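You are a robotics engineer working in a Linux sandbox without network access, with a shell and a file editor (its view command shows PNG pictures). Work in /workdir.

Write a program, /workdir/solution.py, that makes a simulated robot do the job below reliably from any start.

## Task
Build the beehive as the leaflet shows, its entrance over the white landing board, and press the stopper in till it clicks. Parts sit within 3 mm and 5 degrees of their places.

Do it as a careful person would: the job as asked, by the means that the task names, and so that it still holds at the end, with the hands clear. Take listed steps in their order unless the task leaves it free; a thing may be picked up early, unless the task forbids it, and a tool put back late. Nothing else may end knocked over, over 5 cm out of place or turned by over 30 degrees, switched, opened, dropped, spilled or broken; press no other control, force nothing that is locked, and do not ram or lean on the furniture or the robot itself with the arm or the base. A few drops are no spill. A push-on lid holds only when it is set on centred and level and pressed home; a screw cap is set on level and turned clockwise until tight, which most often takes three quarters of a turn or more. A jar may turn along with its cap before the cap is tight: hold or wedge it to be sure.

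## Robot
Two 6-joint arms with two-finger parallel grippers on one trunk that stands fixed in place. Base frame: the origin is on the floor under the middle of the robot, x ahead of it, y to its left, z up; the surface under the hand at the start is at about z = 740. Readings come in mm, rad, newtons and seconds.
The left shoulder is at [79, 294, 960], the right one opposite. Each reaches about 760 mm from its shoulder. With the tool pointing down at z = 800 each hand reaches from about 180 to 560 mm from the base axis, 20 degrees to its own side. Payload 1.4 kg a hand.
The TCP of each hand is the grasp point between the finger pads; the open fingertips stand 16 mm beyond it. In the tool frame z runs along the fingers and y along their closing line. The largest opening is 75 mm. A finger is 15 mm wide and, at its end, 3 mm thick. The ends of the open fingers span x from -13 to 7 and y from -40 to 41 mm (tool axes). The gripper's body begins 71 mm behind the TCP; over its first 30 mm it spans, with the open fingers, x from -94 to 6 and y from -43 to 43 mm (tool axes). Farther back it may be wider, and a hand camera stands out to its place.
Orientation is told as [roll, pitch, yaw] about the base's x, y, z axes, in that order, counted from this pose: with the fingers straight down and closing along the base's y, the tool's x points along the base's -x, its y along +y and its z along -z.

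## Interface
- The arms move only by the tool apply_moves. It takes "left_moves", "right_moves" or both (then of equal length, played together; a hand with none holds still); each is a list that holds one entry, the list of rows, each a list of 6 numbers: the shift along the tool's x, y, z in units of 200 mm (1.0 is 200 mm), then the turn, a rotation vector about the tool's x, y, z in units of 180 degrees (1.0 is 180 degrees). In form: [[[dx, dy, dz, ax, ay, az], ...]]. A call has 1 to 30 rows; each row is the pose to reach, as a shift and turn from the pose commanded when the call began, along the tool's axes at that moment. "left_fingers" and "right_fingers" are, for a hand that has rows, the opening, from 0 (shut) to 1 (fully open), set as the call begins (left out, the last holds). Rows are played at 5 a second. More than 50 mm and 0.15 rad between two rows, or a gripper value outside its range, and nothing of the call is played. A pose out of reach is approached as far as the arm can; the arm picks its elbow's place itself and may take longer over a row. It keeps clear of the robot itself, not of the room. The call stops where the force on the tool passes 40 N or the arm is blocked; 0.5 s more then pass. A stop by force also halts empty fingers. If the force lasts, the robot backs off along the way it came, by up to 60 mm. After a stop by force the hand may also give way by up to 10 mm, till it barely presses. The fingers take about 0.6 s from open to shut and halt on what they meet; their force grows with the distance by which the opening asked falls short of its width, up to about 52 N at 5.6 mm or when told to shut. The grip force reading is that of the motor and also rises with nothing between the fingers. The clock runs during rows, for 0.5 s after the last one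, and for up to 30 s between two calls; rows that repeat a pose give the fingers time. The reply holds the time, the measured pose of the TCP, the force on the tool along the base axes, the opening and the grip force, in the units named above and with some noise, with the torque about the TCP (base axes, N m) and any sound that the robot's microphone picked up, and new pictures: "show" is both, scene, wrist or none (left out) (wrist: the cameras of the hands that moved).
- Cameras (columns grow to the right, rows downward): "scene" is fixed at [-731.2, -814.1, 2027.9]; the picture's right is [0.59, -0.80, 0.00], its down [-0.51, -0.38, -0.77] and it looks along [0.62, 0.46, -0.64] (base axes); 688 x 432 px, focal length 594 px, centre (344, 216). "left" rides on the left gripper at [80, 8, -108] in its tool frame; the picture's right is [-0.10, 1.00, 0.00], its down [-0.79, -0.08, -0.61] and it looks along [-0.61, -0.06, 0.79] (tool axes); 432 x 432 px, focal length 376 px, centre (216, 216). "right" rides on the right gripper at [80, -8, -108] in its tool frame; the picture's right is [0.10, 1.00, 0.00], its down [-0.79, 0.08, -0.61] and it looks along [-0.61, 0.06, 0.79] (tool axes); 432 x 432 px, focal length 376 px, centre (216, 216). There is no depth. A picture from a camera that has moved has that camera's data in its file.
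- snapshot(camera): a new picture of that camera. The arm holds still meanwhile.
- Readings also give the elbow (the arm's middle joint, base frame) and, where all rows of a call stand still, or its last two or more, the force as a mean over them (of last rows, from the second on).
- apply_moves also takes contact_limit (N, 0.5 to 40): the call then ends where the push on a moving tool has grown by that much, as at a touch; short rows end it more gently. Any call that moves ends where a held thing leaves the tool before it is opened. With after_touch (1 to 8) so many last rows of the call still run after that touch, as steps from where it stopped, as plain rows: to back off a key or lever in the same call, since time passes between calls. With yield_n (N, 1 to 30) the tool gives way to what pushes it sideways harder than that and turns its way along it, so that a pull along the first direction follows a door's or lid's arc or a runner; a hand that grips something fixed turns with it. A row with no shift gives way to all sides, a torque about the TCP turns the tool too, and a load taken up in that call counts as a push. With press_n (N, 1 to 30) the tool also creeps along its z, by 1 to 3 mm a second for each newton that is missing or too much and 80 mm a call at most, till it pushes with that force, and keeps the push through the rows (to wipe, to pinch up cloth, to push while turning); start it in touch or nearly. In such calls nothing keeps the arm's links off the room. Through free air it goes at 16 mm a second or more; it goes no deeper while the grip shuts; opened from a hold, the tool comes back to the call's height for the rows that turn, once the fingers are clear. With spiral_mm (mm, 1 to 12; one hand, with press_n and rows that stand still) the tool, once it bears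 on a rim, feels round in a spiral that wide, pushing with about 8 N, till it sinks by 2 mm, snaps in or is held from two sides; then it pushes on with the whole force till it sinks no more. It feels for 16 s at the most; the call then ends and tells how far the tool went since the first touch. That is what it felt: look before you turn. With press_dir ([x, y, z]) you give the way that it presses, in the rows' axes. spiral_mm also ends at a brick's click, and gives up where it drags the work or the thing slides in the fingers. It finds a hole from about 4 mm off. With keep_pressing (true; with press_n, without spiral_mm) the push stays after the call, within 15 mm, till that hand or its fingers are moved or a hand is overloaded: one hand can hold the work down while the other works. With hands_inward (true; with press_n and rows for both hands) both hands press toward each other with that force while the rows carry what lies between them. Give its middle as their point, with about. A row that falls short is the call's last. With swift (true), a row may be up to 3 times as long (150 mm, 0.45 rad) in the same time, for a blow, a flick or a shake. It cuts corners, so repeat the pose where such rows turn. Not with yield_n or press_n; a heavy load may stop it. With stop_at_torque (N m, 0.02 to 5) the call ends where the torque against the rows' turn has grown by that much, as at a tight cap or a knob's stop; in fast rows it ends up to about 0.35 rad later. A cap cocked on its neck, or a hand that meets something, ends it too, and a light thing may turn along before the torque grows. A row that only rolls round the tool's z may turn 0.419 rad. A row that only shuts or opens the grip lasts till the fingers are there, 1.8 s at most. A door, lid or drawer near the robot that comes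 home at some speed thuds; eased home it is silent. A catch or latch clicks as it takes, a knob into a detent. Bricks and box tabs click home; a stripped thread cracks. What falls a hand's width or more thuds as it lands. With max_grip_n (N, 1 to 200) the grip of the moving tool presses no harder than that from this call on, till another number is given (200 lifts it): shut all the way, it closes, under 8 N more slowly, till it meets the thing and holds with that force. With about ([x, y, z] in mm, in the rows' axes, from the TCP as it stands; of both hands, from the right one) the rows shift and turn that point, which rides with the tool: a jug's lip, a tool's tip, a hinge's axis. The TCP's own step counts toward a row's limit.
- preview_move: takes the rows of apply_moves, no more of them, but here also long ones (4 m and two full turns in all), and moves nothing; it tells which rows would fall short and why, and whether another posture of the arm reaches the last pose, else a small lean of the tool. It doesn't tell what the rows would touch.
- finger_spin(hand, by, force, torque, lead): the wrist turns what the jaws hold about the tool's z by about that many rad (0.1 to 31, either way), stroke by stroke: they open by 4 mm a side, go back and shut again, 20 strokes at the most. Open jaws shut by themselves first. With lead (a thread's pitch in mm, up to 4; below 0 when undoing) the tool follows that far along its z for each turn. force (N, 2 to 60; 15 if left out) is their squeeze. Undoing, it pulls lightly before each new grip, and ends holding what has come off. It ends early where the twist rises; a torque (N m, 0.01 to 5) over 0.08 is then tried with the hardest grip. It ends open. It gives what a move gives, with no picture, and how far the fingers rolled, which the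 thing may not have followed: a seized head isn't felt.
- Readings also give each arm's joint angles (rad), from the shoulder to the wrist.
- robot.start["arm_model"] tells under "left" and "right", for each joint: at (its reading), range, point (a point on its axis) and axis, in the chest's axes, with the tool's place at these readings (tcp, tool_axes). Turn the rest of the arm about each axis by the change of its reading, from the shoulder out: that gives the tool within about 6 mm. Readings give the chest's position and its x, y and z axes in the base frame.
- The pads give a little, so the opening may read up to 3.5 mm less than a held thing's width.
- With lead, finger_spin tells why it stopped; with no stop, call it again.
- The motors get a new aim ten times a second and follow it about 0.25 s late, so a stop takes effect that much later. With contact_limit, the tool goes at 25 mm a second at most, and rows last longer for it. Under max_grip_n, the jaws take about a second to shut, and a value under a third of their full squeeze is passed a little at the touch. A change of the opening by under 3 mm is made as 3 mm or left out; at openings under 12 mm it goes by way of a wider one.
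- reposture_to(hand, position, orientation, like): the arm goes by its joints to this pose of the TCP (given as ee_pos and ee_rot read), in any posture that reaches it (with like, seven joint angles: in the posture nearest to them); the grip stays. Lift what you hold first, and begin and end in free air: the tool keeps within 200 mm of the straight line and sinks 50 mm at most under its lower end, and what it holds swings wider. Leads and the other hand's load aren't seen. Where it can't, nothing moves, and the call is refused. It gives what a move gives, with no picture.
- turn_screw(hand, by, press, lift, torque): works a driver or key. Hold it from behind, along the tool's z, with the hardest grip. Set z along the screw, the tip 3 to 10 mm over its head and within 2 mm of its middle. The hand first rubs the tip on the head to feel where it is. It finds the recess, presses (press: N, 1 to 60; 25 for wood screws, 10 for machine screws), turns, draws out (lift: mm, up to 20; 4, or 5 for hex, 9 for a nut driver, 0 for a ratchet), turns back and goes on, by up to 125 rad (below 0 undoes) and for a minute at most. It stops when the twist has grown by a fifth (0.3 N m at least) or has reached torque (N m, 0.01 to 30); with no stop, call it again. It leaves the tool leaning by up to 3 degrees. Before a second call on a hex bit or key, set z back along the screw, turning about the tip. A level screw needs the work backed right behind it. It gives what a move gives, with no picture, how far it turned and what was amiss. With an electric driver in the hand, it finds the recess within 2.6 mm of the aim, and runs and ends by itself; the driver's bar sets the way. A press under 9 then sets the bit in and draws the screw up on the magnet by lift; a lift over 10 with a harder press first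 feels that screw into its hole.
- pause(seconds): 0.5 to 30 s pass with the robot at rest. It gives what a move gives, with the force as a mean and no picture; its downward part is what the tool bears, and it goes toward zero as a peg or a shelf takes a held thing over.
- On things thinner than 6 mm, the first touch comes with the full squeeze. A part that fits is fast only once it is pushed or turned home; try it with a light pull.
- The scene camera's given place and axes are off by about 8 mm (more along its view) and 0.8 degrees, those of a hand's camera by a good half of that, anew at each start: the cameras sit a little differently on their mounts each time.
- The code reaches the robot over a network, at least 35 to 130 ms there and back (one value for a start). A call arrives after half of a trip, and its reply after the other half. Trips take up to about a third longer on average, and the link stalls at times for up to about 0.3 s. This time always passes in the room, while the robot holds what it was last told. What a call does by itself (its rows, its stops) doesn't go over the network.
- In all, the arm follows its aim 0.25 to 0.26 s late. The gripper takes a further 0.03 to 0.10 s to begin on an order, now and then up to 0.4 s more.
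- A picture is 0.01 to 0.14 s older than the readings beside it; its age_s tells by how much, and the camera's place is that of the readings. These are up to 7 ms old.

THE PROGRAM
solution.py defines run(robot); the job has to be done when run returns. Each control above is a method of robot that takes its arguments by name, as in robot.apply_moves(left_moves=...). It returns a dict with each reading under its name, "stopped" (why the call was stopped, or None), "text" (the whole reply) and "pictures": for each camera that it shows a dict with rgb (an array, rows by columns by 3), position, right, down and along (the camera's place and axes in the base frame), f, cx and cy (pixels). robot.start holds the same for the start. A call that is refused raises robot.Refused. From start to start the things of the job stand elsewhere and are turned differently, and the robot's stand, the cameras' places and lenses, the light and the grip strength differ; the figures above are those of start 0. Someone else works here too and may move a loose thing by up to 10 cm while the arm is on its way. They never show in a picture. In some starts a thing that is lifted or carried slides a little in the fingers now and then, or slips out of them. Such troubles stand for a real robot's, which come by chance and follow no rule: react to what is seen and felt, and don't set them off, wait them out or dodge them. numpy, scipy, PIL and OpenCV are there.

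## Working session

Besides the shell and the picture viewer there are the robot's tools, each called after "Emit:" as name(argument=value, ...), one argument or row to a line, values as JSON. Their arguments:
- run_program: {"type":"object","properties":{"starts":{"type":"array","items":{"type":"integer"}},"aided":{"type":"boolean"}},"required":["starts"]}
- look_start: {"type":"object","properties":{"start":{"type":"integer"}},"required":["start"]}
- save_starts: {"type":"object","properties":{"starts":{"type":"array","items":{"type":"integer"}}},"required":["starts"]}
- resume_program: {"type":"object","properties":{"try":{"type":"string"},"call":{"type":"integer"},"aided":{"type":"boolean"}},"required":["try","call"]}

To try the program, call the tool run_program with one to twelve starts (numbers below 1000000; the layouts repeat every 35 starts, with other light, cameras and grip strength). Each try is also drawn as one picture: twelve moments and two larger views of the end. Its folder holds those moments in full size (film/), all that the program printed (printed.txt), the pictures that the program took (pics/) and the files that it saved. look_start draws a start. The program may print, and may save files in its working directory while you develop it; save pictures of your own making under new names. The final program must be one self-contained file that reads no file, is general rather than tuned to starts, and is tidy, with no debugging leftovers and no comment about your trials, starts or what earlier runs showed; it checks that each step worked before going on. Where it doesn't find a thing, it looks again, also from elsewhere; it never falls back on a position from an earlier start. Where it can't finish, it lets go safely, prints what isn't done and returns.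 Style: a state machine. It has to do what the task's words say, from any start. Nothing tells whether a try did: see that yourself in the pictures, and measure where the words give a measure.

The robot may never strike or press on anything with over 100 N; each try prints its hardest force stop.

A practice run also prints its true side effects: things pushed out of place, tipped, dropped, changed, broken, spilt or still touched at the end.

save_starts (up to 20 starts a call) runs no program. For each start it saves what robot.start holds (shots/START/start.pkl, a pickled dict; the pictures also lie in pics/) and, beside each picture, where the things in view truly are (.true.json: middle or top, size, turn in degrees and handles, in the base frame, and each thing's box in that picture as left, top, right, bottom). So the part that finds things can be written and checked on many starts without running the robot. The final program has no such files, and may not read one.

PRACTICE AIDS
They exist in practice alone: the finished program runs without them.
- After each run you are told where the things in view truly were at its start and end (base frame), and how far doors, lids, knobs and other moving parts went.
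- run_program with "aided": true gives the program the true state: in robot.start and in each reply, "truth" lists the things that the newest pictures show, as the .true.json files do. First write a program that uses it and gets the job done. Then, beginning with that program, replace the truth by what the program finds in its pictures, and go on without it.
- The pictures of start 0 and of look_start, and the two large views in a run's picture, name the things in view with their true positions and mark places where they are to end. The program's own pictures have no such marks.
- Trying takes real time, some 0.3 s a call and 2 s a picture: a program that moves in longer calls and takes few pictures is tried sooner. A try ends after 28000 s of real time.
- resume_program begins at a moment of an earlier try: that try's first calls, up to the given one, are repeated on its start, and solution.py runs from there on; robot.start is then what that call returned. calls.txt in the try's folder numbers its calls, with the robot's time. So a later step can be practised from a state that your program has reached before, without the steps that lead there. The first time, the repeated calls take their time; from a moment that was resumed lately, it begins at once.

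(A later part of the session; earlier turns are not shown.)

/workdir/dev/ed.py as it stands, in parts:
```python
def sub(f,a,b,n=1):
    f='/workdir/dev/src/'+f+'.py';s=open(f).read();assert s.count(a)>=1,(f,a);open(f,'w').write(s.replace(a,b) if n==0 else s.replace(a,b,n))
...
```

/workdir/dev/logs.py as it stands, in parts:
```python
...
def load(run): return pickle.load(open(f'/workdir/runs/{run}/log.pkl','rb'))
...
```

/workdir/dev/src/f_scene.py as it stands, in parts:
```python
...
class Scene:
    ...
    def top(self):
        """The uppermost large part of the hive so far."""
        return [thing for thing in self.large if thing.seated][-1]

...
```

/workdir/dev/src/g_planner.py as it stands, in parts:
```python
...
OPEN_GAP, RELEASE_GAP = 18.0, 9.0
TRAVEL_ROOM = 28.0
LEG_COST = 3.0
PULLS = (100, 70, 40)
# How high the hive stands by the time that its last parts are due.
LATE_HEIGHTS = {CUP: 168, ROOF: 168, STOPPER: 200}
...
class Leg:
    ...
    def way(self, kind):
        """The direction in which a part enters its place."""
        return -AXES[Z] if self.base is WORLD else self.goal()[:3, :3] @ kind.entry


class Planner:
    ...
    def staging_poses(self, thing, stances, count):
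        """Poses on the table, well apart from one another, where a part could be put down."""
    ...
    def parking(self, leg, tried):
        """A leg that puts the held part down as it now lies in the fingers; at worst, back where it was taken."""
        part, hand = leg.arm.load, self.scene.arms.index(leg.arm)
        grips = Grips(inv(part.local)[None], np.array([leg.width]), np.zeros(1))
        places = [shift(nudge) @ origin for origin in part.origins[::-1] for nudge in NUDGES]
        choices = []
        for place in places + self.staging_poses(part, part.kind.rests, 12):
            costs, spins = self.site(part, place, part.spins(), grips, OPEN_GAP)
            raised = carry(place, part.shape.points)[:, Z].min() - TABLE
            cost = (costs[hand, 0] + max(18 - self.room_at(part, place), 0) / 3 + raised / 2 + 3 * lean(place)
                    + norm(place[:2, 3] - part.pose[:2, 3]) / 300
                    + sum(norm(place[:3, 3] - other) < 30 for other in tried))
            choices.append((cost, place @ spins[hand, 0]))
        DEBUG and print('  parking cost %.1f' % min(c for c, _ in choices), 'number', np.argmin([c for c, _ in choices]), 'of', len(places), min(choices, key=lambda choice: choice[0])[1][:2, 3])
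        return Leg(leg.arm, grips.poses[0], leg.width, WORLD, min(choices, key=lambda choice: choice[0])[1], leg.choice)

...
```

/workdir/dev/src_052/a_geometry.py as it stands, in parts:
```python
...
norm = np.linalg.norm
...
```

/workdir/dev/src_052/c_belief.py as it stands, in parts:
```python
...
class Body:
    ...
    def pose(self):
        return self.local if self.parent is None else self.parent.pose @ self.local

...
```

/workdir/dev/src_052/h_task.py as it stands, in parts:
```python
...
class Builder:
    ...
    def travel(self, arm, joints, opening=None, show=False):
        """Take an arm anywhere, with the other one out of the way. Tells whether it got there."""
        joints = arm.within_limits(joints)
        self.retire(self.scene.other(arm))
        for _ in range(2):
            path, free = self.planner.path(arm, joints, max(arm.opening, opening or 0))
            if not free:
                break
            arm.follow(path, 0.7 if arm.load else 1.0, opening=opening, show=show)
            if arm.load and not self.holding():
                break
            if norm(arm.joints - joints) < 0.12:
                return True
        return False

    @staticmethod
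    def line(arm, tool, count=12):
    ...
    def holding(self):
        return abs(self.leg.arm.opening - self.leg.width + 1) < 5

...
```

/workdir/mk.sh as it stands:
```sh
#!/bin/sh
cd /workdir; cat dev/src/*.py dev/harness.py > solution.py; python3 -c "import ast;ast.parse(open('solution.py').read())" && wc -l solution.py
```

```bash
cd /workdir; cat dev/src/f_scene.py
```

```text
# ---------------------------------------------------------------- the scene

ON_TABLE = np.array([15, 15, 0.15, 0.001, 0.001, 0.15])
ANYHOW = np.array([15, 15, 12, 0.12, 0.12, 0.15])
FIT_FREEDOM = np.diag(np.square([1, 1, 1, 0.015, 0.015, 0.015]))
GOOD_FIT, SURPRISE = 0.5, 30.0
# How a part may slide between the pads: steps of the tool's frame there.
SLIDE_SPREAD = np.array([3, 0.2, 4, 0.005, 0.12, 0.005])
SLIDES = np.array([(x, 0, z, 0, pitch, 0) for x in range(-8, 9) for z in range(-5, 13)
                   for pitch in rad(np.arange(-24, 25, 1.5))])
# How the spout may hang in its hole, nose down: so far out, and rolled. The poses are in the nest box's frame.
HANG_STEPS = np.array(list(itertools.product(np.arange(0, 15, 0.5), rad(np.arange(-21, 22, 3)))))
HANGS = np.array([shift([0, -70, 23.2]) @ turn(X, 1.08 / (SPOUT.depth - out)) @ turn(Y, roll)
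                  @ shift([0, -0.8 - out, -13]) for out, roll in HANG_STEPS])
HANG_PLAY = np.array([0.5, 1.0, 0.3, 0.008, 0.04, 0.02])


def least_share(distance, vague):
    """How much of a thing's outline has to be in view to measure it."""
    return max(0.4 * vague, min((distance - 200) / 300, 0.6))


def peaks(ranks, places):
    """The numbers of the five best trials that lie a unit or more apart."""
    for _ in range(5):
        best = ranks.argmax()
        ranks = ranks * (norm(places - places[best], axis=1) >= 1)
        yield best


class Verdict(enum.Enum):
    """What a picture tells of a thing."""
    SEEN = enum.auto()
    HIDDEN = enum.auto()        # too little of it is in view
    AMISS = enum.auto()         # the little that is in view doesn't fit
    GONE = enum.auto()


class Thing(Body):
    """A thing of the scene. It lies on the table, rides in a hand or sits in the hive."""

    def __init__(self, belief, kind):
        super().__init__(belief, None, np.eye(4), np.zeros(6))
        self.kind, self.shape = kind, kind.shape
        self.known = self.seated = self.fallen = False
        self.votes = np.zeros(4)
        self.origins = []       # the poses from which it has been picked up

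    def toppled(self):
        return self.kind.core is not None and lean(self.pose) > 0.6

    def tucked_away(self):
        """Whether it lies so close by the robot's base plate that its usual grips are hard to reach."""
        return TRUNK.distance(self.shape.middle(self.pose)[None])[0] < 45

    def spins(self):
        """The turns about its way in that leave it looking the same. The spout is rolled only to right it."""
        if self.kind.entry[Z]:
            return turn(Z, np.linspace(0, 2 * np.pi, self.kind.turns or 24, endpoint=False))
        core = shift(self.kind.core)
        return core @ turn(Y, np.arange(4 if self.toppled() else 1) * np.pi / 2) @ inv(core)

    def facing_known(self):
        """Whether its marks have told its quarter turns apart."""
        return not self.kind.spots or self.votes[0] - self.votes[1::self.kind.turns].max() > 1.2


class View(Picture):
    """The newest picture of an arm's camera, with the state of the arm at that moment."""

    def __init__(self, arm):
        super().__init__(arm.reply["pictures"][arm.side])
        self.arm, self.camera = arm, arm.camera
        self.motors, self.sense, self.opening = arm.motors, arm.sense, arm.opening
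        self.verdicts = {}

    def recall(self):
        self.arm.sense = self.sense
        self.arm.arrive(self.motors)

    def before(self, pose):
        return inv(self.camera.pose) @ pose

    def on_level(self, pixels, height):
        """Where the rays through pixels meet a level plane."""
        pose = self.camera.pose
        rays = self.rays(pixels) @ pose[:3, :3].T
        return pose[:3, 3] + rays * (height - pose[Z, 3]) / np.minimum(rays[..., Z:], -0.01)

    def agreement(self, shape, pose, paint, free):
        """How much more of its paint lies on a shape than round it."""
        cover = self.silhouette(shape.hulls, pose)
        inner, outer = cover * free, (cv2.dilate(cover, np.ones((15, 15))) - cv2.dilate(cover, np.ones((5, 5)))) * free
        return (paint * inner).sum() / (inner.sum() + 20) - (paint * outer).sum() / (outer.sum() + 20)


class Scene:
    """What is known of the things on the table, kept up to date from the hands' pictures."""

    def __init__(self, robot):
        self.belief = Belief()
        self.arms = [Arm(robot, side, self.belief) for side in ("left", "right")]
        self.things = [Thing(self.belief, kind) for kind in (
            FLOOR, NEST, BROOD, HONEY, ROOF, LEAFLET, JAR, JAR, HOLDER, DIVIDER, SPOUT, CUP, CUP, STOPPER)]
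        self.floor, self.large, self.leaflet, self.small = (
            self.things[0], self.things[:5], self.things[5], self.things[6:])
        self.floor.seated = True
        self.table_tint = {}
        self.footprints = np.zeros((0, 3))

    def known(self):
        return [thing for thing in self.things if thing.known or thing.parent is not WORLD]

    def hive(self):
        return [thing for thing in self.things if thing.seated]

    def top(self):
        """The uppermost large part of the hive so far."""
        return [thing for thing in self.large if thing.seated][-1]

    def inland(self, places):
        """How far places lie within the part of the table on which things were found standing."""
        return np.minimum(places - self.footprints.min(0), self.footprints.max(0) - places)[:, :2].min(1)

    def other(self, arm):
        return self.arms[arm is self.arms[0]]

    def calibrate(self, arm, views):
        """Learn the table's colour in an arm's camera, and where the fingertips lie before it."""
        self.table_tint[arm] = np.median([view.tint[:150] for view in views], axis=(0, 1, 2))
        for sides in ((-1, 1), (0,)):
            alike = [view for view in views if (view.opening > 30) == (len(sides) == 2)]
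            half = np.mean([view.opening for view in alike]) / 2 + FINGERTIP[Y]
            tips = np.array([(FINGERTIP[X], side * half, FINGERTIP[Z]) for side in sides])
            pixels, pose = find_fingertips(alike, len(sides)), inv(arm.camera.local)
            miss = (pixels - alike[0].project(carry(pose, tips))).ravel()
            slope = alike[0].slopes(pose, np.repeat(tips, 2, axis=0), np.tile(np.eye(2), (len(sides), 1)))
            doubt = slope @ self.belief.doubt(arm.camera, arm) @ slope.T + 4 * np.eye(len(miss))
            if miss @ np.linalg.solve(doubt, miss) < SURPRISE:
                self.belief.absorb(arm.camera, arm, pose, slope.T @ slope / 2, slope.T @ miss / 2)

    def observe(self, arm, wanted=()):
        """Study the picture that an arm has just taken, and search it for the wanted things."""
        view = View(arm)
        self.mask_hands(view)
        things = [thing for thing in self.things if thing is not self.leaflet and (thing.known or thing in wanted)]
        self.study(view, things)
        return view

    def mask_hands(self, view):
        other = self.other(view.arm)
        view.block(hand_solids(view.opening), inv(view.camera.local), 4)
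        centres, radii = arm_spheres(other.frames)
        view.block([centre + cuboid([-radius] * 3, [radius] * 3) for centre, radius in zip(centres, radii)],
                   view.before(np.eye(4)), 2)
        view.block(hand_solids(other.opening), view.before(other.pose), 6)

    def occluders(self, view, thing, but=()):
        poses = [(other.shape, view.before(other.pose)) for other in self.known() if other not in (thing, *but)]
        return ([(shape, pose) for shape, pose in poses if norm(pose[:2, 3]) < pose[Z, 3] + 2 * shape.radius()]
                + [(TRUNK, view.before(np.eye(4)))])

    def uncovered(self, view, thing, but=()):
        """The pixels that no hand and no other known thing covers."""
        cover = np.float32(view.blocked)
        for shape, pose in self.occluders(view, thing, but):
            cover += view.silhouette(shape.solids(), pose)
        return cv2.dilate(cover, np.ones((3, 3))) == 0

    def study(self, view, things, strictness=0.0):
        """Update things from a view, and note in the view what it tells of each."""
        DEBUG > 1 and print('view', view.arm.side, view.arm.pose[:3, 3].round())
        def telling_first(thing):
            minor = thing in self.small and thing.parent is not view.arm
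            return not thing.known, minor, norm(view.before(thing.pose)[:3, 3])

        for thing in sorted(things, key=telling_first):
            if view.verdicts.get(thing) is Verdict.SEEN:
                continue
            verdict = self.track(view, thing) if thing in self.known() else Verdict.GONE
            missing = verdict is Verdict.GONE or verdict is not Verdict.SEEN and not thing.known
            if missing and (thing is self.top() or thing.parent is WORLD and not thing.seated):
                thing.known = False
                verdict = Verdict.SEEN if self.discover(view, thing, strictness) else Verdict.GONE
            if verdict is Verdict.SEEN:
                thing.known = True
                self.tell_facing(view, thing)
            view.verdicts[thing] = verdict

    def track(self, view, thing):
        """Measure a thing near its expected pose."""
        shape, pose, others = thing.shape, view.before(thing.pose), self.occluders(view, thing)
        points = view.outline(shape, pose, others)[0]
        if len(points) < 14:
            return Verdict.HIDDEN
        if thing.parent is view.arm:
            return self.track_in_hand(view, thing, others)
        doubt = self.belief.doubt(view.camera, thing)
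        slope = view.slopes(pose, np.repeat(points, 2, axis=0), np.tile(np.eye(2), (len(points), 1)))
        blur = np.sqrt(((slope @ doubt) * slope).sum(1).mean())
        share = len(points) / len(view.outline(shape, pose)[0])
        distance = carry(pose, points)[:, Z].mean()
        vague = blur * distance / view.focal > 3
        if share < least_share(distance, vague):
            return Verdict.HIDDEN
        if thing.kind is SPOUT and isinstance(thing.parent, Thing) and not thing.seated:
            return self.track_in_hole(view, thing, others)
        sighting = Sighting(pose)
        if blur < 6 or not vague:
            sighting = view.fit(shape, pose, 4 * doubt + FIT_FREEDOM, others, 2 + 2 * blur)
        if sighting.quality < GOOD_FIT + 0.15:
            paint = view.paint(thing.kind.colour, self.table_tint[view.arm])
            offset, _ = view.match(shape, pose, int(min(20 + 3 * blur, 120)), paint)
            moved = doubt + np.diag(np.square(ON_TABLE * [1, 1, 1, 1, 1, 0])) / 9 * (not vague)
            start = view.shifted(pose, points.mean(0), moved, offset)
            second = view.fit(shape, start, 4 * doubt + 9 * FIT_FREEDOM, others)
            if (second.quality > sighting.quality + 0.08 and second.count > 0.6 * len(points)
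                    and view.agreement(shape, second.pose, paint, self.uncovered(view, thing)) > 0.2):
                sighting = second
        DEBUG > 1 and print('   track', thing.kind.name, 'blur %.1f share %.2f q %.2f n %d' % (blur, share, sighting.quality, sighting.count), round(self.surprise(view, thing, sighting)) if sighting.count else '')
        if sighting.quality < GOOD_FIT:
            return Verdict.GONE if share > 0.45 and sighting.quality < 0.4 else Verdict.AMISS
        if self.surprise(view, thing, sighting) > SURPRISE:
            if share < 0.2 or sighting.quality < GOOD_FIT + 0.15:
                return Verdict.AMISS
            if norm(carry(sighting.pose, points) - carry(pose, points), axis=1).mean() > 3:
                self.unsettle(thing)
        self.believe(view, thing, sighting)
        return Verdict.SEEN

    def track_in_hand(self, view, thing, others):
        """Measure a held part, which may have slid between the pads."""
        shape, pose, pads = thing.shape, view.before(thing.pose), view.arm.pose @ shift(PAD)
        self.belief.loosen(thing, SLIDE_SPREAD / 12, pads)
        doubt = 4 * self.belief.doubt(view.camera, thing) + FIT_FREEDOM
        sighting = view.fit(shape, pose, doubt, others, 3)
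        slide = adjoint(inv(thing.pose) @ pads) * SLIDE_SPREAD
        trials = view.before(pads) @ shift(SLIDES[:, :3]) @ turn(Y, SLIDES[:, 4]) @ inv(pads) @ thing.pose
        sizes, needed = SLIDES / SLIDE_SPREAD, sighting.quality + 0.05
        for best in peaks(view.rank(shape, pose, trials) * (1 - 0.01 * (sizes ** 2).sum(1)), sizes / 0.6):
            other = view.fit(shape, trials[best], doubt + slide @ slide.T, others, 2)
            if other.quality > needed and other.count > 0.6 * sighting.count:
                sighting, needed = other, other.quality
        DEBUG > 1 and print('   held', thing.kind.name, 'q %.2f n %d' % (sighting.quality, sighting.count), round(self.surprise(view, thing, sighting)) if sighting.count else '', as_step(inv(view.before(pads)) @ sighting.pose @ inv(thing.pose) @ pads) * D6)
        if sighting.quality < GOOD_FIT:
            return Verdict.AMISS
        if self.surprise(view, thing, sighting) > 12:
            self.belief.loosen(thing, SLIDE_SPREAD, pads)
        self.believe(view, thing, sighting)
        return Verdict.SEEN

    def track_in_hole(self, view, thing, others):
        """Measure the spout, which may have slid and rolled in its hole."""
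        self.belief.restart(thing, thing.local, HANG_PLAY, thing.parent)
        doubt, trials = self.belief.doubt(view.camera, thing), view.before(thing.parent.pose) @ HANGS
        ranks = view.rank(thing.shape, view.before(thing.pose), trials)
        finds = [(view.fit(thing.shape, trials[k], doubt + FIT_FREEDOM / 9, others, 2), HANGS[k])
                 for k in peaks(ranks, HANG_STEPS / (2, 0.15))]
        DEBUG > 1 and print('   hangs', [(HANG_STEPS[k] * (1, 57.3), round(f.quality, 2), f.count) for k, (f, _) in zip(peaks(view.rank(thing.shape, view.before(thing.pose), trials), HANG_STEPS / (2, 0.15)), finds)])
        sighting, hang = max(finds, key=lambda find: find[0].quality)
        if sighting.quality < GOOD_FIT + 0.1:
            return Verdict.GONE
        thing.local = hang
        self.believe(view, thing, sighting)
        return Verdict.SEEN

    def believe(self, view, thing, sighting):
        """Take in a sighting, the less the more it surprises."""
        trust = min(1, 12 / (self.surprise(view, thing, sighting) + 1))
        self.belief.absorb(view.camera, thing, sighting.pose, trust * sighting.info, trust * sighting.pull)

    def surprise(self, view, thing, sighting):
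        """The squared distance, in standard deviations, between a sighting and what was expected."""
        prior = inv(self.belief.doubt(view.camera, thing) + 0.01 * FIT_FREEDOM)
        gap = as_step(inv(view.before(thing.pose)) @ sighting.pose)
        step = np.linalg.solve(prior + sighting.info, sighting.info @ gap + sighting.pull)
        return step @ prior @ step + (step - gap) @ sighting.info @ (step - gap)

    def unsettle(self, thing):
        """Allow for a thing having moved since it was last seen."""
        if thing.parent is WORLD:
            self.belief.loosen(thing, [8, 8, 0, 0, 0, 0.1])
        else:
            self.belief.loosen(thing, [2, 2, 2, 0.04, 0.04, 0.04])
        if isinstance(thing.parent, Thing):
            self.unsettle(self.floor)

    def take(self, arm, thing, grip):
        """The fingers have shut on a thing: it rides with them, drawn flat between their pads."""
        thing.origins.append(thing.pose)
        self.belief.rehang(thing, arm)
        self.belief.loosen(thing, [1.0, 3.0, 1.0, 0.04, 0.02, 0.04], arm.pose @ shift(PAD))
        closing, pad = grip[:3, Y], grip[:3, 3]
        level = np.cross(closing, AXES[Z])
        slopes = np.array([np.r_[closing, np.cross(pad, closing)] / 0.6, np.r_[0, 0, 0, level] / 0.015,
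                           np.r_[0, 0, 0, AXES[Z]] / 0.01 * bool(thing.kind.turns)])
        self.belief.absorb(arm, thing, inv(grip), slopes.T @ slopes, np.zeros(6))
        arm.load = thing

    def discover(self, view, thing, strictness):
        """Look for a thing anywhere in a view, beginning with the patches of its colour."""
        root = self.floor if thing.seated else thing
        memory, finds = (root.local, self.belief.cov.copy()), []
        free = self.uncovered(view, thing, self.hive() if thing.seated or thing.fallen else ())
        paint = view.paint(thing.kind.colour, self.table_tint[view.arm]) * free
        _, _, stats, centres = cv2.connectedComponentsWithStats(np.uint8(cv2.GaussianBlur(paint, (0, 0), 2.5) > 0.3))
        patches = np.argsort(-stats[1:, cv2.CC_STAT_AREA])[:10] + 1
        for (stances, spread), patch in itertools.product(self.ways_to_lie(thing), patches):
            self.lay_down(view, thing, centres[patch], stances[0], spread * [1, 1, 1, 1, 1, 0])
            area = view.silhouette(thing.shape.hulls, view.before(thing.pose)).sum() + 1
            if not (in_work_area(thing.pose[:3, 3]) and 0.2 < stats[patch, cv2.CC_STAT_AREA] / area < 2.2):
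                continue
            trials = self.likely_poses(view, thing, stances, paint, int(0.5 * area ** 0.5) + 4)
            closer = view.project(thing.shape.middle(trials[0][0]))
            if norm(closer - centres[patch]) > 10:
                self.lay_down(view, thing, closer, stances[0], spread * [1, 1, 1, 1, 1, 0])
                trials = trials[:2] + self.likely_poses(view, thing, stances, paint, int(0.2 * area ** 0.5) + 4)
            for pose, stance in trials:
                merit, sighting = self.verify(view, thing, pose, stance, spread, paint, free, strictness)
                if merit:
                    finds.append((merit - 0.1 * (spread is ANYHOW), sighting, stance, spread))
        if not finds:
            root.local, self.belief.cov = memory
            return False
        _, sighting, stance, spread = max(finds, key=lambda find: find[0])
        self.lay_like(view, thing, sighting.pose, stance, spread)
        self.belief.absorb(view.camera, thing, sighting.pose, sighting.info, sighting.pull)
        if thing is root:
            thing.votes = np.zeros(4)
        if not thing.fallen:
            self.footprints = np.vstack([self.footprints, carry(thing.pose, thing.shape.points)])
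        return True

    def ways_to_lie(self, thing):
        """Groups of poses about the vertical through the origin in which a thing may lie, each with its doubt."""
        kind = thing.kind

        def turned(level, stances, count):
            return np.array([lift(level) @ turn(Z, rad(10 * step)) @ stance
                             for stance in stances for step in range(count)])

        upright = turned(TABLE, [kind.stance(0)], 36 // kind.turns if kind.turns else 1)
        if thing.seated and thing is not self.floor:
            return [(turned(thing.pose[Z, 3], [turn(Z, heading(thing.pose) - rad(40))], 9), ON_TABLE)]
        if not thing.fallen:
            return [(upright, ON_TABLE)]
        lowest = carry(thing.pose, thing.shape.points)[:, Z].min()
        levels = [(TABLE, ON_TABLE)] + [(lowest, ANYHOW)] * int(lowest > TABLE + 8)
        if kind.core is None:
            leaning = [kind.stance(0)] + [kind.stance(16, axis) for axis in rad(np.arange(0, 360, 45))]
            return [(upright, ON_TABLE)] + [(turned(level, leaning, len(upright)), ANYHOW) for level, _ in levels]
        return [(turned(level, [kind.stance(rest)], 36 if kind.turns or rest % 180 else 1), spread)
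                for level, spread in levels for rest in kind.rests]

    def lay_down(self, view, thing, pixel, stance, spread):
        """Start a thing afresh in a stance, with its middle at a pixel; the hive goes with a seated one."""
        middle = thing.shape.middle(stance)
        pose, root = shift(view.on_level(pixel, middle[Z]) - middle) @ stance, self.floor if thing.seated else thing
        self.belief.restart(root, pose @ inv(thing.pose) @ root.pose, spread)

    def lay_like(self, view, thing, seen, stance, spread):
        """Start a thing afresh in a stance, placed and turned like a pose before the camera."""
        self.lay_down(view, thing, view.project(thing.shape.middle(seen)),
                      turn(Z, heading(view.camera.pose @ seen @ inv(stance))) @ stance, spread)

    def likely_poses(self, view, thing, stances, paint, reach):
        """The few stances and distances in which a thing that lies in the first stance matches the picture best."""
        middle, trials = thing.shape.middle(), []
        pose, doubt = view.before(thing.pose), self.belief.doubt(view.camera, thing)
        step = 2 * (thing.pose[Z, :3] @ doubt[:3, :3] @ thing.pose[Z, :3]) ** 0.5
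        for deeper in (-step, 0, step) if step * reach > pose[Z, 3] else (0,):
            placed = view.shifted(pose, middle, doubt, [0, 0, deeper])
            trials += [(*view.match(thing.shape, placed @ inv(stances[0]) @ stance, reach, paint), placed, stance)
                       for stance in stances]
        return [(view.shifted(placed, middle, doubt, offset) @ inv(stances[0]) @ stance, stance)
                for offset, _, placed, stance in sorted(trials, key=lambda trial: -trial[1])[:4 + len(trials) // 100]]

    def verify(self, view, thing, pose, stance, spread, paint, free, strictness):
        """Fit a thing from a likely pose. Gives the merit of that find, 0 if it isn't the thing, and the fit."""
        shape = thing.shape
        self.lay_like(view, thing, pose, stance, spread)
        doubt, others = self.belief.doubt(view.camera, thing), self.occluders(view, thing)
        widest = 2.5 + view.silhouette(shape.hulls, pose).sum() ** 0.5 / 30
        sighting = view.fit(shape, pose, doubt, others, widest)
        for widest, needless in ((widest, 0.7), (widest, 0.6), (4, 1)):
            if 0.3 < sighting.quality < needless:
                sighting = view.fit(shape, sighting.pose, doubt, others, widest)
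        share = sighting.count / (len(view.outline(shape, sighting.pose)[0]) + 1)
        agreement = view.agreement(shape, sighting.pose, paint, free)
        self.lay_like(view, thing, sighting.pose, stance, spread)
        DEBUG > 1 and print('     try', thing.kind.name, thing.pose[:3, 3].round(), 'lean %.0f' % np.degrees(lean(thing.pose)), 'q %.2f n %d share %.2f agree %.2f' % (sighting.quality, sighting.count, share, agreement), round(self.surprise(view, thing, sighting)) if sighting.count else '')
        found = (sighting.quality > 0.58 + strictness and share > 0.5 + strictness and agreement > 0.25
                 and self.surprise(view, thing, sighting) < SURPRISE)
        return found * (sighting.quality + 0.3 * agreement + 0.4 * np.log(sighting.count + 1)), sighting

    def tell_facing(self, view, thing):
        """Weigh the quarter turns of a loose square thing by the marks in view."""
        if not thing.kind.spots or thing.parent is not WORLD or thing.seated and thing is not self.top():
            return
        others = self.occluders(view, thing)
        for quarter in range(4):
            pose = view.before(thing.pose @ turn(Z, quarter * np.pi / 2))
            for spot in thing.kind.spots:
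                hidden = thing.shape.hides(inv(pose)[:3, 3], spot[1:], 0.5).any()
                if not hidden and view.shows(carry(pose, spot), others).all():
                    thing.votes[quarter] += view.stands_out(spot, pose)
        DEBUG > 1 and print('   votes', thing.kind.name, thing.votes)
        quarter = int(thing.votes.argmax())
        self.belief.reframe(thing, turn(Z, quarter * np.pi / 2))
        thing.votes = np.roll(thing.votes, -quarter)

    def find_leaflet(self, views):
        """Find the line where the white sheet stands on the table, and then where it ends against the bare table."""
        rims, signs = [], []
        for view in views:
            view.recall()
            free, table = self.uncovered(view, self.leaflet), self.table_tint[view.arm]
            white = np.uint8(view.paint(LEAFLET.colour, table) * free > 0.5)
            white = cv2.morphologyEx(white, cv2.MORPH_OPEN, np.ones((3, 3)))
            rims += [view.on_level(rim[:, 0], TABLE)[:, :2]
                     for rim in cv2.findContours(white, cv2.RETR_EXTERNAL, cv2.CHAIN_APPROX_NONE)[0]
                     if cv2.contourArea(cv2.convexHull(rim)) > 4000]
            bare = free & (norm((view.tint - table)[..., :2], axis=-1) < 0.12)
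            signs.append((view, view.before(np.eye(4)), np.float32(white) - bare))
        points = np.vstack(rims + [np.zeros((0, 2))])
        points = points[in_work_area(points)]
        if not len(points):
            return
        lines = []
        for yaw in rad(np.arange(-135, -45, 0.5)):
            across, behind = (points @ turn(Z, yaw)[:2, :2]).T
            for front in np.sort(behind)[len(behind) * np.arange(3, 60, 6) // 100]:
                foot = across[abs(behind - front) < 5]
                ahead = (behind < front - 5) & (abs(across - np.median(foot)) < 250)
                lines.append((len(foot) - ahead.sum(), turn(Z, yaw) @ shift([np.median(foot), front, TABLE])))
        pose = max(lines, key=lambda line: line[0])[1] @ turn(X, -LEAFLET_LEAN)
        margin = np.array([[(x, 0, up) for x in range(-450, 451)] for up in range(6, 20, 3)])
        votes = sum(cv2.remap(sign, np.float32(view.project(carry(back @ pose, margin))), None, cv2.INTER_NEAREST)
                    for view, back, sign in signs).mean(0)
        fits = np.convolve(votes, np.ones(int(np.ptp(LEAFLET.shape.points[:, X]))), "same")
        self.belief.restart(self.leaflet, pose @ shift([margin[0, fits > fits.max() - 5, X].mean(), 0, 0]), np.zeros(6))
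        self.leaflet.known = True

    def digest_survey(self, views):
        """Work through the survey's pictures: large things first, as they show the arms' errors best."""
        for arm in self.arms:
            self.calibrate(arm, [view for view in views if view.arm is arm])
        for view in views:
            view.recall()
            self.mask_hands(view)
        for things, strictness in ((self.large, 0.15), (self.large, 0.0), (self.small, 0.15), (self.small, 0.0)):
            if things is self.small and not self.leaflet.known:
                self.find_leaflet(views)
            for view in views:
                view.recall()
                self.study(view, things, strictness)

DEBUG = False
```

```bash
cd /workdir; cat dev/src/d_arm.py; sed -n 1,40p dev/src/a_geometry.py
```

```text
# ---------------------------------------------------------------- arms

FULL_OPENING = 75.0
STAND_SAG, STAND_SPREAD = -0.008, [20, 4, 6, 0.006, 0.006, 0]
OFFSET_SPREAD = [0.008, 0.006, 0.008, 0.05, 0.028, 0.035]
FLEX, FLEX_SPREAD = [0, 0.0005, 0.0035, 0.018, 0.04, 0], [0, 0.0008, 0.0015, 0.005, 0.03, 0]
PLAY_SPREAD = [0.0015, 0.0012, 0.001, 0.001, 0.001, 0.002]
DRIFT_SPREAD = [0.0012, 0.001, 0.0015, 0.0025, 0.0025, 0.0025]
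STIFFNESS = np.array([80, 80, 80, 10, 10, 10]) * 1e3
FRICTION = np.array([0.005, 0.004, 0.011, 0.010, 0.009, 0.008])
FRICTION_PER_LOAD = np.array([0, 0.001, 0, 0, 0, 0])
SLACK = np.array([0, -0.003, -0.003, -0.001, 0, 0])
SWAY = np.array([1, 1, -1, 1, 1, -1])
BLOCKING_FORCE = 20.0
ROW_SHIFT, ROW_TURN, MOST_ROWS = 44.0, 0.135, 28


def camera_pose(shot):
    pose = shift(shot["position"])
    pose[:3, :3] = Rotation.from_matrix(np.c_[shot["right"], shot["down"], shot["along"]]).as_matrix()
    return pose


class Arm:
    """One arm: where it truly is, and how to move its soft, sticking joints exactly."""

    def __init__(self, robot, side, belief):
        self.robot, self.side, self.belief = robot, side, belief
        self.hand = 1 if side == "left" else -1
        self.root = shift([60, 300 * self.hand, 960])
        self.parent = Body(belief, None, self.root @ turn(Y, STAND_SAG), STAND_SPREAD)
        self.errors = np.outer([0, 1, 0, 0], FLEX)
        self.slot = belief.enrol(self, OFFSET_SPREAD + FLEX_SPREAD + PLAY_SPREAD + DRIFT_SPREAD)
        self.motors = None
        self.sense = np.zeros(6)
        self.slack = SLACK.copy()
        self.load = None
        self.clicked = False
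        self.read(robot.start)
        self.aim = self.motors.copy()
        self.command = chain(self.root, self.aim)[-1]
        mount = inv(self.command) @ camera_pose(robot.start["pictures"][side])
        self.camera = Body(belief, self, mount, [4, 4, 4.5, 0.007, 0.007, 0.007])
        belief.absorb(WORLD, self, self.command, np.diag([1 / 9, 1 / 36, 1 / 9, 0, 0, 0]), np.zeros(6))

    def read(self, reply):
        """Take the joint angles from a reply, sharpened by its reading of the tool's pose."""
        angle, flip = reply[self.side + "_joint angles"], -self.hand
        motors = np.array([flip * angle[0], angle[1], angle[3] - np.pi / 2, angle[4] - np.pi / 2,
                           -flip * (angle[5] - np.pi / 2), -flip * angle[6]])
        tool = shift(reply[self.side + "_ee_pos"])
        tool[:3, :3] = Rotation.from_euler("xyz", reply[self.side + "_ee_rot"]).as_matrix() @ DOWN[:3, :3]
        frames = chain(self.root, motors)
        weight = np.array([0.006] * 3 + [1.0] * 3)
        slope = weight[:, None] * adjoint(inv(frames[-1])) @ joint_twists(frames)
        motors += np.linalg.solve(slope.T @ slope + np.eye(6), slope.T @ (weight * as_step(inv(frames[-1]) @ tool)))
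        self.reply, self.opening = reply, max(reply[self.side + "_grip_width"], 0.0)
        self.clicked |= any(sound in str(reply.get("heard")) for sound in ("click", "snap"))
        self.arrive(motors)

    def arrive(self, motors):
        if self.motors is not None:
            kept = np.exp(-0.03 - norm(motors - self.motors) / 0.8)
            self.errors[3] *= kept
            self.belief.fade(slice(self.slot.stop - 6, self.slot.stop), kept, DRIFT_SPREAD)
        self.motors = motors
        self.causes = np.array([np.ones(6), self.torques(motors), self.sense, np.ones(6)])
        self.nudge(np.zeros(24))

    def nudge(self, step):
        self.errors += step.reshape(4, 6)
        self.joints = self.motors + (self.errors * self.causes).sum(0)
        self.frames = chain(self.parent.pose, self.joints)
        self.pose = self.frames[-1]

    def twists(self):
        return (joint_twists(self.frames)[:, None] * self.causes).reshape(6, 24)

    def to_motors(self, joints):
        """The readings at which the joints truly have these angles."""
        offset, flex, play, drift = self.errors
        return joints - offset - flex * self.torques(joints) - play * self.sense - drift

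    def solve(self, tool):
        return solve_joints(self.parent.pose, tool)

    def margin(self, joints):
        return np.minimum(joint_margin(joints), joint_margin(joints - self.errors[0]))

    def within_limits(self, joints):
        return np.clip(joints, JOINT_LOW + 0.025 + self.errors[0], JOINT_HIGH - 0.025 + self.errors[0])

    def payload(self):
        if self.load is None:
            return ()
        return ((6, self.load.kind.mass, self.load.shape.middle(self.load.local)),)

    def torques(self, joints):
        return gravity_torques(joints, LINK_MASSES + self.payload())

    def friction(self, motors):
        return FRICTION + FRICTION_PER_LOAD * np.abs(self.torques(motors))

    def lead(self, motors):
        """How far the aims have to lie off for the soft joints to rest at these angles."""
        return self.slack - 1e3 * gravity_torques(motors, self.payload()) / STIFFNESS

    def effort(self, aims):
        """The steps between aims, as shares of the longest row."""
        poses = chain(self.root, aims)[-1]
        steps = as_step(inv(poses[:-1]) @ poses[1:])
        return np.maximum(norm(steps[:, :3], axis=1) / ROW_SHIFT, norm(steps[:, 3:], axis=1) / ROW_TURN)

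    def play(self, aims, opening=None, show=False, **options):
        """Send joint aims, one row each. Tells whether they were played to the end."""
        corners = np.vstack([self.aim, aims])
        pieces = np.ceil(self.effort(corners) - 0.07).clip(1).astype(int)
        poses = chain(self.root, np.vstack([np.linspace(a, b, count + 1)[1:]
                                            for a, b, count in zip(corners, corners[1:], pieces)]))[-1]
        if opening is not None:
            options[self.side + "_fingers"] = float(np.clip(opening / FULL_OPENING, 0, 1))
        while len(poses):
            rows = as_step(inv(self.command) @ poses[:MOST_ROWS]) / np.repeat([200, np.pi], 3)
            count = int(np.argmax(np.r_[norm(rows[:, 3:], axis=1) > 0.8, True]))
            options[self.side + "_moves"] = [rows[:count].tolist()]
            try:
                self.read(self.robot.apply_moves(show="wrist" if show and count == len(poses) else "none", **options))
            except self.robot.Refused:
                self.aim = solve_joints(self.root, self.command)
                return False
            self.command, poses = poses[count - 1], poses[count:]
            if self.reply["stopped"] or "out of reach" in self.reply["text"]:
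                self.resume()
                return False
        self.aim = aims[-1]
        return True

    def resume(self):
        """After a call that was cut short, the command lies about where the arm stands."""
        self.aim, self.sense, self.slack = self.motors.copy(), np.zeros(6), SLACK.copy()
        self.command = chain(self.root, self.aim)[-1]

    def follow(self, path, pace=1.0, **options):
        """Move along a close-spaced path of true joint angles, leading each joint by its friction."""
        motors = self.to_motors(np.asarray(path))
        senses = []
        for step in np.diff(motors, axis=0, prepend=[self.motors]):
            self.sense = np.clip(self.sense + step / 0.003, -1, 1)
            senses.append(self.sense)
        aims = np.vstack([self.aim, motors + self.lead(motors) + self.friction(motors) * senses])
        clock = np.r_[0, np.cumsum(self.effort(aims) / pace + 1e-6)]
        speed = np.minimum(np.arange(1, int(clock[-1]) + 3) / 2, 1)
        speed = np.minimum(speed, speed[::-1])
        times = np.cumsum(speed) / speed.sum() * clock[-1]
        return self.play(np.array([np.interp(times, clock, aim) for aim in aims.T]).T, **options)

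    def give(self, joints, force):
        """How far the aims have to lie off for the fingertips to push with a force."""
        frames = chain(self.root, joints)
        twists = joint_twists(frames)
        return force @ (twists[:3] + np.cross(twists[3:].T, (frames[-1] @ shift(PAD))[:3, 3]).T) / STIFFNESS

    def sway(self, path, strengths, pushes=np.zeros(3), **options):
        """Follow a short path, pushing with given forces, each joint rocked so that none sticks."""
        motors = self.to_motors(np.asarray(path))
        motors = motors + self.give(self.joints, pushes)
        rocking = np.outer(np.asarray(strengths) * (-1) ** np.arange(len(strengths)), SWAY) * self.friction(motors)
        self.sense = np.zeros(6)
        return self.play(motors + self.lead(motors) + rocking, **options)

    def settle(self, joints, **options):
        """Come to rest exactly at true joint angles close by. A miss in free air corrects the later aims."""
        done = self.sway([joints] * 9, [2.0, 2.0, 1.7, 1.5, 1.3, 1.1, 0.9, 0.6, 0], **options)
        if done and norm(self.reply[self.side + "_ft_force"]) < BLOCKING_FORCE:
            miss = np.clip(self.to_motors(joints) - self.motors, -0.025, 0.025)
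            self.slack += 0.8 * miss - 0.55 * np.clip(miss, -0.6 * FRICTION, 0.6 * FRICTION)
        return done

    def rest(self):
        """Aim where the arm stands, so that a stop of the other arm leaves its command as it is."""
        self.play([self.motors])

    def set_fingers(self, opening, **options):
        return self.play([self.aim] * 5, opening=opening, **options)


"""Builds the beehive of the leaflet with two arms and their hand cameras.

Every part is found by its colour and measured by fitting its edges. One Kalman filter
holds the parts' poses together with the errors of the arms and of the camera mounts.
A state machine fetches the parts in the leaflet's order, lines each one up by sight,
sets it in and checks it. Lengths are in mm, angles in rad, poses are 4 x 4 matrices.
"""
import collections
import enum
import functools
import itertools
from dataclasses import dataclass

import cv2
import numpy as np
from scipy.linalg import block_diag
from scipy.spatial.transform import Rotation

# ---------------------------------------------------------------- geometry

X, Y, Z = 0, 1, 2
TABLE = 740.0
WORK_AREA = np.array([[130.0, -600.0], [900.0, 820.0]])
inv = np.linalg.inv
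norm = np.linalg.norm
rad = np.radians


def turn(axis, angle):
    """Poses turned about a coordinate axis."""
    i, j = (axis + 1) % 3, (axis + 2) % 3
    pose = np.zeros(np.shape(angle) + (4, 4)) + np.eye(4)
    pose[..., i, i] = pose[..., j, j] = np.cos(angle)
    pose[..., j, i] = np.sin(angle)
    pose[..., i, j] = -np.sin(angle)
    return pose


def shift(vector):
    """Poses shifted by vectors."""
```

```bash
cd /workdir; grep -h "stopped in row" runs/0[3-5]*/out.txt | sed -E 's/.*stopped in row [0-9]+ \((left|right) hand\): //' | cut -c1-70 | sort | uniq -c | sort -rn | head; python3 - <<'E'
import pickle
log=pickle.load(open('/workdir/runs/058_start12/log.pkl','rb'))
print(repr(log[208][2]['stopped']))
E
cat dev/t_park2.py; cat dev/ed.py
```

```text
     10 the force on the tool passed its limit at 40 N (the readings are from 
      7 the held thing left the tool; 
      2 the arm was blocked (hand on something outside); 
      1 the force on the tool passed its limit at 47 N (the readings are from 
      1 the force on the tool passed its limit at 43 N (the readings are from 
'stopped in row 14 (left hand): the force on the tool passed its limit at 40 N (the readings are from after the stop); the commanded pose is now the measured one'
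exec(open('t_plan.py').read().split("    seated=[sc.floor]")[0].replace("env.DEBUG=1","env.DEBUG=0")+'''
    seated=[sc.floor];out=[];t0=time.process_time()
    for kind,base,place in ASSEMBLY:
        base=next(t for t in seated if t.kind is base);ps=[t for t in sc.things if t.kind is kind and t.known and t not in seated]
        if not ps: continue
        p=ps[0];txt=kind.name.split()[-1 if 'box' not in kind.name else 0][:3]+':'
        for leg_i in range(4):
            leg=pl.first_leg(p,base,shift(place),[])
            if leg is None: break
            p.origins.append(p.pose)
            if leg.base:
                arm=leg.arm; tool=lift(50)@leg.goal()@leg.grip
                arm.arrive(arm.to_motors(arm.solve(tool))); arm.load=p; p.parent=arm; p.local=inv(leg.grip)
                res=[]
                for origins in ([],p.origins):
                    p.origins=origins; env.DEBUG=1; f=io.StringIO()
                    with contextlib.redirect_stdout(f): pk=pl.parking(leg,[])
                    env.DEBUG=0; w=f.getvalue().split(); res.append(w[2])
                txt+='%s/%s%s r%.0f'%(res[0],res[1],'H' if int(w[4])<int(w[6]) else '',pl.room_at(p,pk.place))
                arm.load=None; p.parent=WORLD
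            p.local=leg.goal()
            if leg.base: break
        p.local=base.pose@shift(place);seated.append(p);out.append(txt)
    print(s,' '.join(out),'%.0fs'%(time.process_time()-t0),flush=True)
''')
def sub(f,a,b,n=1):
    f='/workdir/dev/src/'+f+'.py';s=open(f).read();assert s.count(a)>=1,(f,a);open(f,'w').write(s.replace(a,b) if n==0 else s.replace(a,b,n))
def between(f,a,b,new):
    f='/workdir/dev/src/'+f+'.py';s=open(f).read();i=s.index(a);j=s.index(b,i) if b else len(s);open(f,'w').write(s[:i]+new+s[j:])
```

```bash
cd /workdir/dev; cp -r src src_058; python3 - <<'E'
from ed import *
sub('h_task','''        """Take an arm anywhere, with the other one out of the way. Tells whether it got there."""''',
'''        """Take an arm anywhere, with the other one out of the way, unless it bumps. Tells whether it got there."""''')
sub('h_task','''            if arm.load and not self.holding():
                break
            if norm(arm.joints - joints) < 0.12:
                return True
''','''            if arm.load and not self.holding():
                break
            if norm(arm.joints - joints) < 0.12:
                return True
            if arm.reply["stopped"]:
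                break
''')
sub('g_planner','''        choices = []
        for place in places + self.staging_poses(part, part.kind.rests, 12):
''','''        berth, choices = 0 if self.scene.top().known else LOST_HIVE_BERTH, []
        for place in places + self.staging_poses(part, part.kind.rests, 12):
''')
sub('g_planner','''                    + norm(place[:2, 3] - part.pose[:2, 3]) / 300
''','''                    + norm(place[:2, 3] - part.pose[:2, 3]) / 300
                    + max(berth - norm(place[:2, 3] - self.scene.floor.pose[:2, 3]), 0) / 25
''')
sub('g_planner','''TRAVEL_ROOM = 28.0
''','''TRAVEL_ROOM = 28.0
# How far to put things down from where the hive last stood, when it isn't seen there any more.
LOST_HIVE_BERTH = 250.0
''')
E
diff -r src src_058
sed -e "s/res=\[\]/res=[];sc.floor.known=False;sc.top=lambda:sc.floor/" -e "s/for origins in (\[\],p.origins)/for origins in (p.origins,)/" -e "s/res\[0\],res\[1\]/res[0],round(norm(pk.place[:2,3]-sc.floor.pose[:2,3]))/" -e "s/arm.load=None; p.parent=WORLD/arm.load=None; p.parent=WORLD; sc.floor.known=True/" t_park2.py > t_park3.py
(timeout 500 python3 t_park3.py $(seq 0 17) > /tmp/pa.txt 2>&1 &) ; timeout 500 python3 t_park3.py $(seq 18 34) > /tmp/pb.txt 2>&1; sleep 5; cat /tmp/pa.txt /tmp/pb.txt
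```

```text
diff -r src/g_planner.py src_058/g_planner.py
8,9d7
< # How far to put things down from where the hive last stood, when it isn't seen there any more.
< LOST_HIVE_BERTH = 250.0
231c229
<         berth, choices = 0 if self.scene.top().known else LOST_HIVE_BERTH, []
---
>         choices = []
237d234
<                     + max(berth - norm(place[:2, 3] - self.scene.floor.pose[:2, 3]), 0) / 25
diff -r src/h_task.py src_058/h_task.py
90c90
<         """Take an arm anywhere, with the other one out of the way, unless it bumps. Tells whether it got there."""
---
>         """Take an arm anywhere, with the other one out of the way. Tells whether it got there."""
102,103d101
<             if arm.reply["stopped"]:
<                 break
0 yel:1.0/259H r31 spo:1.3/283 r70 div:1.6/272 r51 gre:1.0/263 r48 blu:1.0/248 r85 cup:1.1/279 r50 cup:1.2/279 r50 roo:1.7/259 r58 sto:0.9/252 r128 14s
1 yel:1.2/303 r22 spo:1.1/272 r79 div:1.6/251H r64 gre:1.1/291 r31 blu:1.0/251 r90 cup:1.1/259 r83 cup:1.0/278 r68 roo:1.6/251 r66 sto:0.9/250 r129 13s
2 yel:1.1/278 r47 spo:0.9/281 r55 div:1.8/326 r34 gre:1.1/276 r101 blu:1.1/275 r62 cup:1.2/288 r71 cup:1.1/288 r69 roo:1.6/253H r58 sto:0.9/250 r114 10s
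3 yel:1.0/263 r72 spo:1.2/330 r62 div:1.6/285 r42 gre:1.0/263 r72 blu:1.0/254 r93 cup:1.2/290 r89 cup:1.0/255H r77 roo:1.7/264 r71 sto:0.9/252 r136 12s
4 yel:1.0/262 r22 spo:1.3/333 r34 div:1.5/250H r37 gre:1.0/252H r53 blu:1.0/265 r83 cup:1.2/274 r75 cup:0.9/250 r75 roo:1.7/280 r80 sto:0.9/254 r123 12s
5 yel:1.0/262 r30 spo:1.3/320 r37 div:1.5/266 r43 gre:1.4/249H r17 blu:1.0/255 r101 cup:1.1/251H r48 cup:1.0/266 r123 roo:1.7/255 r68 sto:0.9/256 r143 9s
6 yel:1.0/264 r47 spo:1.1/267 r99 div:1.5/251H r69 gre:1.0/253H r72 blu:1.0/254 r100 cup:1.1/259 r73 cup:0.9/259 r91 roo:1.7/254 r94 sto:0.9/251 r123 13s
7 yel:1.3/251H r17 spo:1.0/254H r52 div:1.7/303 r49 gre:1.0/251H r39 blu:1.1/289 r101 cup:1.1/266 r73 cup:1.1/266 r147 roo:1.7/254H r37 sto:0.9/250 r117 9s
8 yel:1.1/272 r35 spo:1.0/251 r42 div:1.6/259H r36 gre:1.0/250 r65 blu:1.0/250 r65 cup:1.1/286 r98 cup:1.1/286 r100 roo:1.7/251H r27 sto:0.9/254 r133 12s
9 yel:1.1/273 r46 spo:1.0/255 r71 div:1.5/250 r69 gre:1.1/250H r54 blu:1.0/263 r93 cup:1.1/269 r83 cup:1.0/269 r80 roo:1.7/252H r58 sto:0.9/250H r138 10s
10 yel:1.1/252H r21 spo:1.7/449 r43 div:1.5/250H r26 gre:1.0/250H r52 blu:1.0/259 r72 cup:1.1/273 r70 cup:1.0/249 r67 roo:1.6/251H r43 sto:1.0/275 r130 7s
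11 yel:1.1/254H r18 spo:1.2/311 r38 div:1.5/253H r21 gre:1.0/250 r70 blu:1.0/249 r88 cup:1.2/281 r72 cup:1.1/281 r72 roo:1.7/249 r64 sto:0.9/261 r140 13s
12 yel:1.0/251H r19 spo:1.1/275 r73 div:1.5/251H r32 gre:1.0/252H r28 blu:1.0/257 r44 cup:1.1/253 r72 cup:0.9/253 r73 roo:1.7/258 r56 sto:0.9/260 r105 14s
13 yel:1.1/273 r29 spo:0.9/250 r39 div:1.9/328H r21 gre:1.0/268 r51 blu:1.0/254 r58 cup:1.0/275 r83 cup:1.1/275 r85 roo:1.7/260 r43 sto:1.0/275 r129 8s
14 yel:1.1/277 r36 spo:1.1/343 r32 div:1.5/258 r79 gre:1.0/262 r69 blu:1.0/254 r77 cup:1.0/250 r30 cup:1.0/250 r32 roo:1.7/272 r87 sto:0.9/260 r129 12s
15 yel:1.1/252H r44 spo:1.3/333 r49 div:1.5/250H r43 gre:1.1/278 r47 blu:1.0/249 r93 cup:1.1/255 r32 cup:1.0/270 r98 roo:1.7/249 r63 sto:0.9/256 r133 9s
16 yel:1.0/266 r22 spo:1.2/246 r35 div:1.6/275 r43 gre:1.0/251H r31 blu:1.0/255 r101 cup:1.2/275 r88 cup:1.0/251H r34 roo:1.7/255 r68 sto:0.9/270 r105 15s
17 yel:1.4/361H r20 spo:1.1/270 r72 div:1.7/304 r42 gre:1.0/264 r35 blu:1.0/256 r91 cup:1.2/277 r48 cup:1.0/263 r62 roo:1.7/255 r63 sto:0.9/254 r130 14s
18 yel:1.2/245H r19 spo:1.0/275H r60 div:1.6/271 r27 gre:1.1/279 r36 blu:1.1/289 r97 cup:1.2/289 r72 cup:1.0/267 r122 roo:1.7/252H r55 sto:0.9/251H r108 16s
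19 yel:1.1/251H r31 spo:1.2/283 r73 div:1.7/299H r27 gre:1.0/252H r46 blu:1.0/269 r100 cup:1.0/249H r38 cup:1.2/280 r72 roo:1.6/251H r42 7s
20 yel:1.1/252H r45 spo:0.8/251 r112 div:1.6/280 r55 gre:1.1/252H r49 blu:1.0/250 r69 cup:1.0/263 r90 cup:1.0/252 r122 roo:1.7/261 r37 sto:0.9/249 r133 12s
21 yel:1.0/251H r46 spo:1.7/433 r73 div:1.5/254 r76 gre:1.0/259 r72 blu:1.0/258 r44 cup: cup:1.0/271 r98 roo:1.7/263 r75 sto:0.9/263 r105 8s
22 yel:1.2/246H r54 spo:1.1/248 r79 div:1.6/269H r27 gre:1.0/262 r37 blu:1.0/266 r81 cup:1.1/265 r33 cup:1.1/306 r109 roo:1.7/251H r57 sto:0.9/264 r103 13s
23 yel:1.0/260 r31 spo:1.3/317 r30 div:2.0/406 r35 gre:1.0/254H r47 blu:1.0/260 r97 cup:1.0/272 r81 cup:1.0/270H r73 roo:1.6/251H r48 sto:0.9/263 r102 9s
24 yel:1.1/275 r18 spo:0.9/276 r48 div:1.5/262 r80 gre:1.1/278 r29 blu:1.0/255 r53 cup:1.2/296 r117 cup:1.0/276 r141 roo:1.6/252H r54 sto:0.9/267 r108 13s
25 yel:1.1/253H r38 spo:1.2/273 r79 div:1.6/286 r51 gre:1.0/256H r78 blu:1.0/269 r98 cup:1.1/263 r103 cup:1.0/263 r103 roo:1.6/250H r62 sto:0.9/263 r131 13s
26 yel:1.0/254H r26 spo:0.9/249H r98 div:1.5/250H r68 gre:1.1/281 r80 blu:1.4/281 r92 cup:1.0/257 r123 cup:1.0/257 r125 roo: sto:0.9/257 r124 11s
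27 yel:1.4/238H r54 spo:1.0/267 r101 div:1.5/262 r64 gre:1.0/250 r59 blu:1.0/260 r84 cup:1.1/249 r75 cup:0.9/256 r123 roo:1.6/250 r62 sto:0.9/266 r105 15s
28 yel:1.0/268 r18 spo:0.9/274 r92 div:1.6/282 r51 gre:1.0/263 r47 blu:1.0/256 r41 cup:1.0/263 r88 roo:1.7/253H r36 sto:1.5/254 r86 11s
29 yel:1.0/261H r18 spo:1.2/336 r69 div:1.5/251H r61 gre:1.0/253H r33 blu:1.1/276 r114 cup:1.2/280 r100 roo:1.7/270 r52 sto:0.9/258 r130 12s
30 yel:1.0/265 r47 spo:1.2/297 r79 div:1.5/265 r76 gre:1.0/265 r47 blu:1.1/296 r97 cup:1.1/256 r73 cup:0.9/257 r105 roo:1.7/265 r59 sto:0.9/259 r109 14s
31 yel:1.1/279 r57 spo:1.0/263 r75 div:1.8/310H r26 gre:1.1/270 r40 blu:1.0/256 r94 cup:1.2/281 r98 cup:1.0/281 r98 roo:1.7/259 r70 sto:0.9/252 r133 13s
32 yel:1.1/250H r43 spo:0.8/249H r52 div:1.9/379H r23 gre:1.0/256H r51 blu:1.0/258 r46 cup:1.0/261H r37 cup:1.1/278 r87 roo:1.6/250H r28 sto:3.1/191 r81 13s
33 yel:1.1/274 r22 spo:1.1/280 r34 div:1.6/274 r50 gre:1.1/274 r22 blu:1.0/255 r97 cup:0.9/255 r154 cup:1.0/254 r72 roo:1.7/251H r67 sto:1.0/272 r108 9s
34 yel:1.1/274 r26 spo:1.1/255 r120 div:1.5/265 r33 gre:1.0/251 r76 blu:1.0/266 r61 cup:1.0/273 r93 cup:1.1/250H r95 roo:1.7/259 r64 sto:0.9/256 r152 14s
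```

```bash
cd /workdir; : > dev/inject.txt; echo "CHOOSE 55" > dev/stop.txt; echo 055_start208 > dev/first.txt; ./mk.sh
```

```text
2513 solution.py
```

Emit:
resume_program(
  try="054_start208",
  call=1,
  aided=true,
)

```text
start 208: the program ran to its end; ended at 144 s after 58 calls; force stops 0; side effects: none; picture: runs/059_start208/film.png
truly, at the start (base frame, mm): hive floor middle [367.0, 71.0, 759.0], turned -93.0 degrees; yellow nest box middle [244.0, 272.0, 770.0], turned -102.0 degrees; entrance spout middle [333.0, -487.0, 753.0], turned -145.0 degrees; brood divider middle [242.0, -95.0, 752.0], turned 173.0 degrees; green brood box middle [463.0, 265.0, 770.0], turned -85.0 degrees; blue honey box middle [408.0, 500.0, 763.0], turned 13.0 degrees; feeder cup middle [472.0, -285.0, 753.0], turned 67.0 degrees; red hive roof middle [450.0, -147.0, 758.0], turned -12.0 degrees; vent stopper middle [282.0, -266.0, 753.0], turned -51.0 degrees; stopper holder middle [370.0, -345.0, 748.0], turned -90.0 degrees
truly, at the end (base frame, mm): hive floor middle [435.0, 44.0, 759.0], turned -93.0 degrees; yellow nest box middle [450.0, 43.0, 798.0], turned -93.0 degrees; entrance spout middle [333.0, -487.0, 753.0], turned -145.0 degrees; brood divider middle [242.0, -95.0, 752.0], turned 173.0 degrees; green brood box middle [463.0, 265.0, 770.0], turned -85.0 degrees; blue honey box middle [408.0, 500.0, 763.0], turned 13.0 degrees; feeder cup middle [472.0, -285.0, 753.0], turned 67.0 degrees; red hive roof middle [450.0, -147.0, 758.0], turned -12.0 degrees; vent stopper middle [282.0, -266.0, 753.0], turned -51.0 degrees; leaflet middle [681.0, 91.0, 873.0], turned -84.0 degrees; stopper holder middle [370.0, -345.0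, 748.0], turned -90.0 degrees
<run_path>.SystemExit_
real 252 cpu 28 sim 144.1 calls 60 pics 37
```

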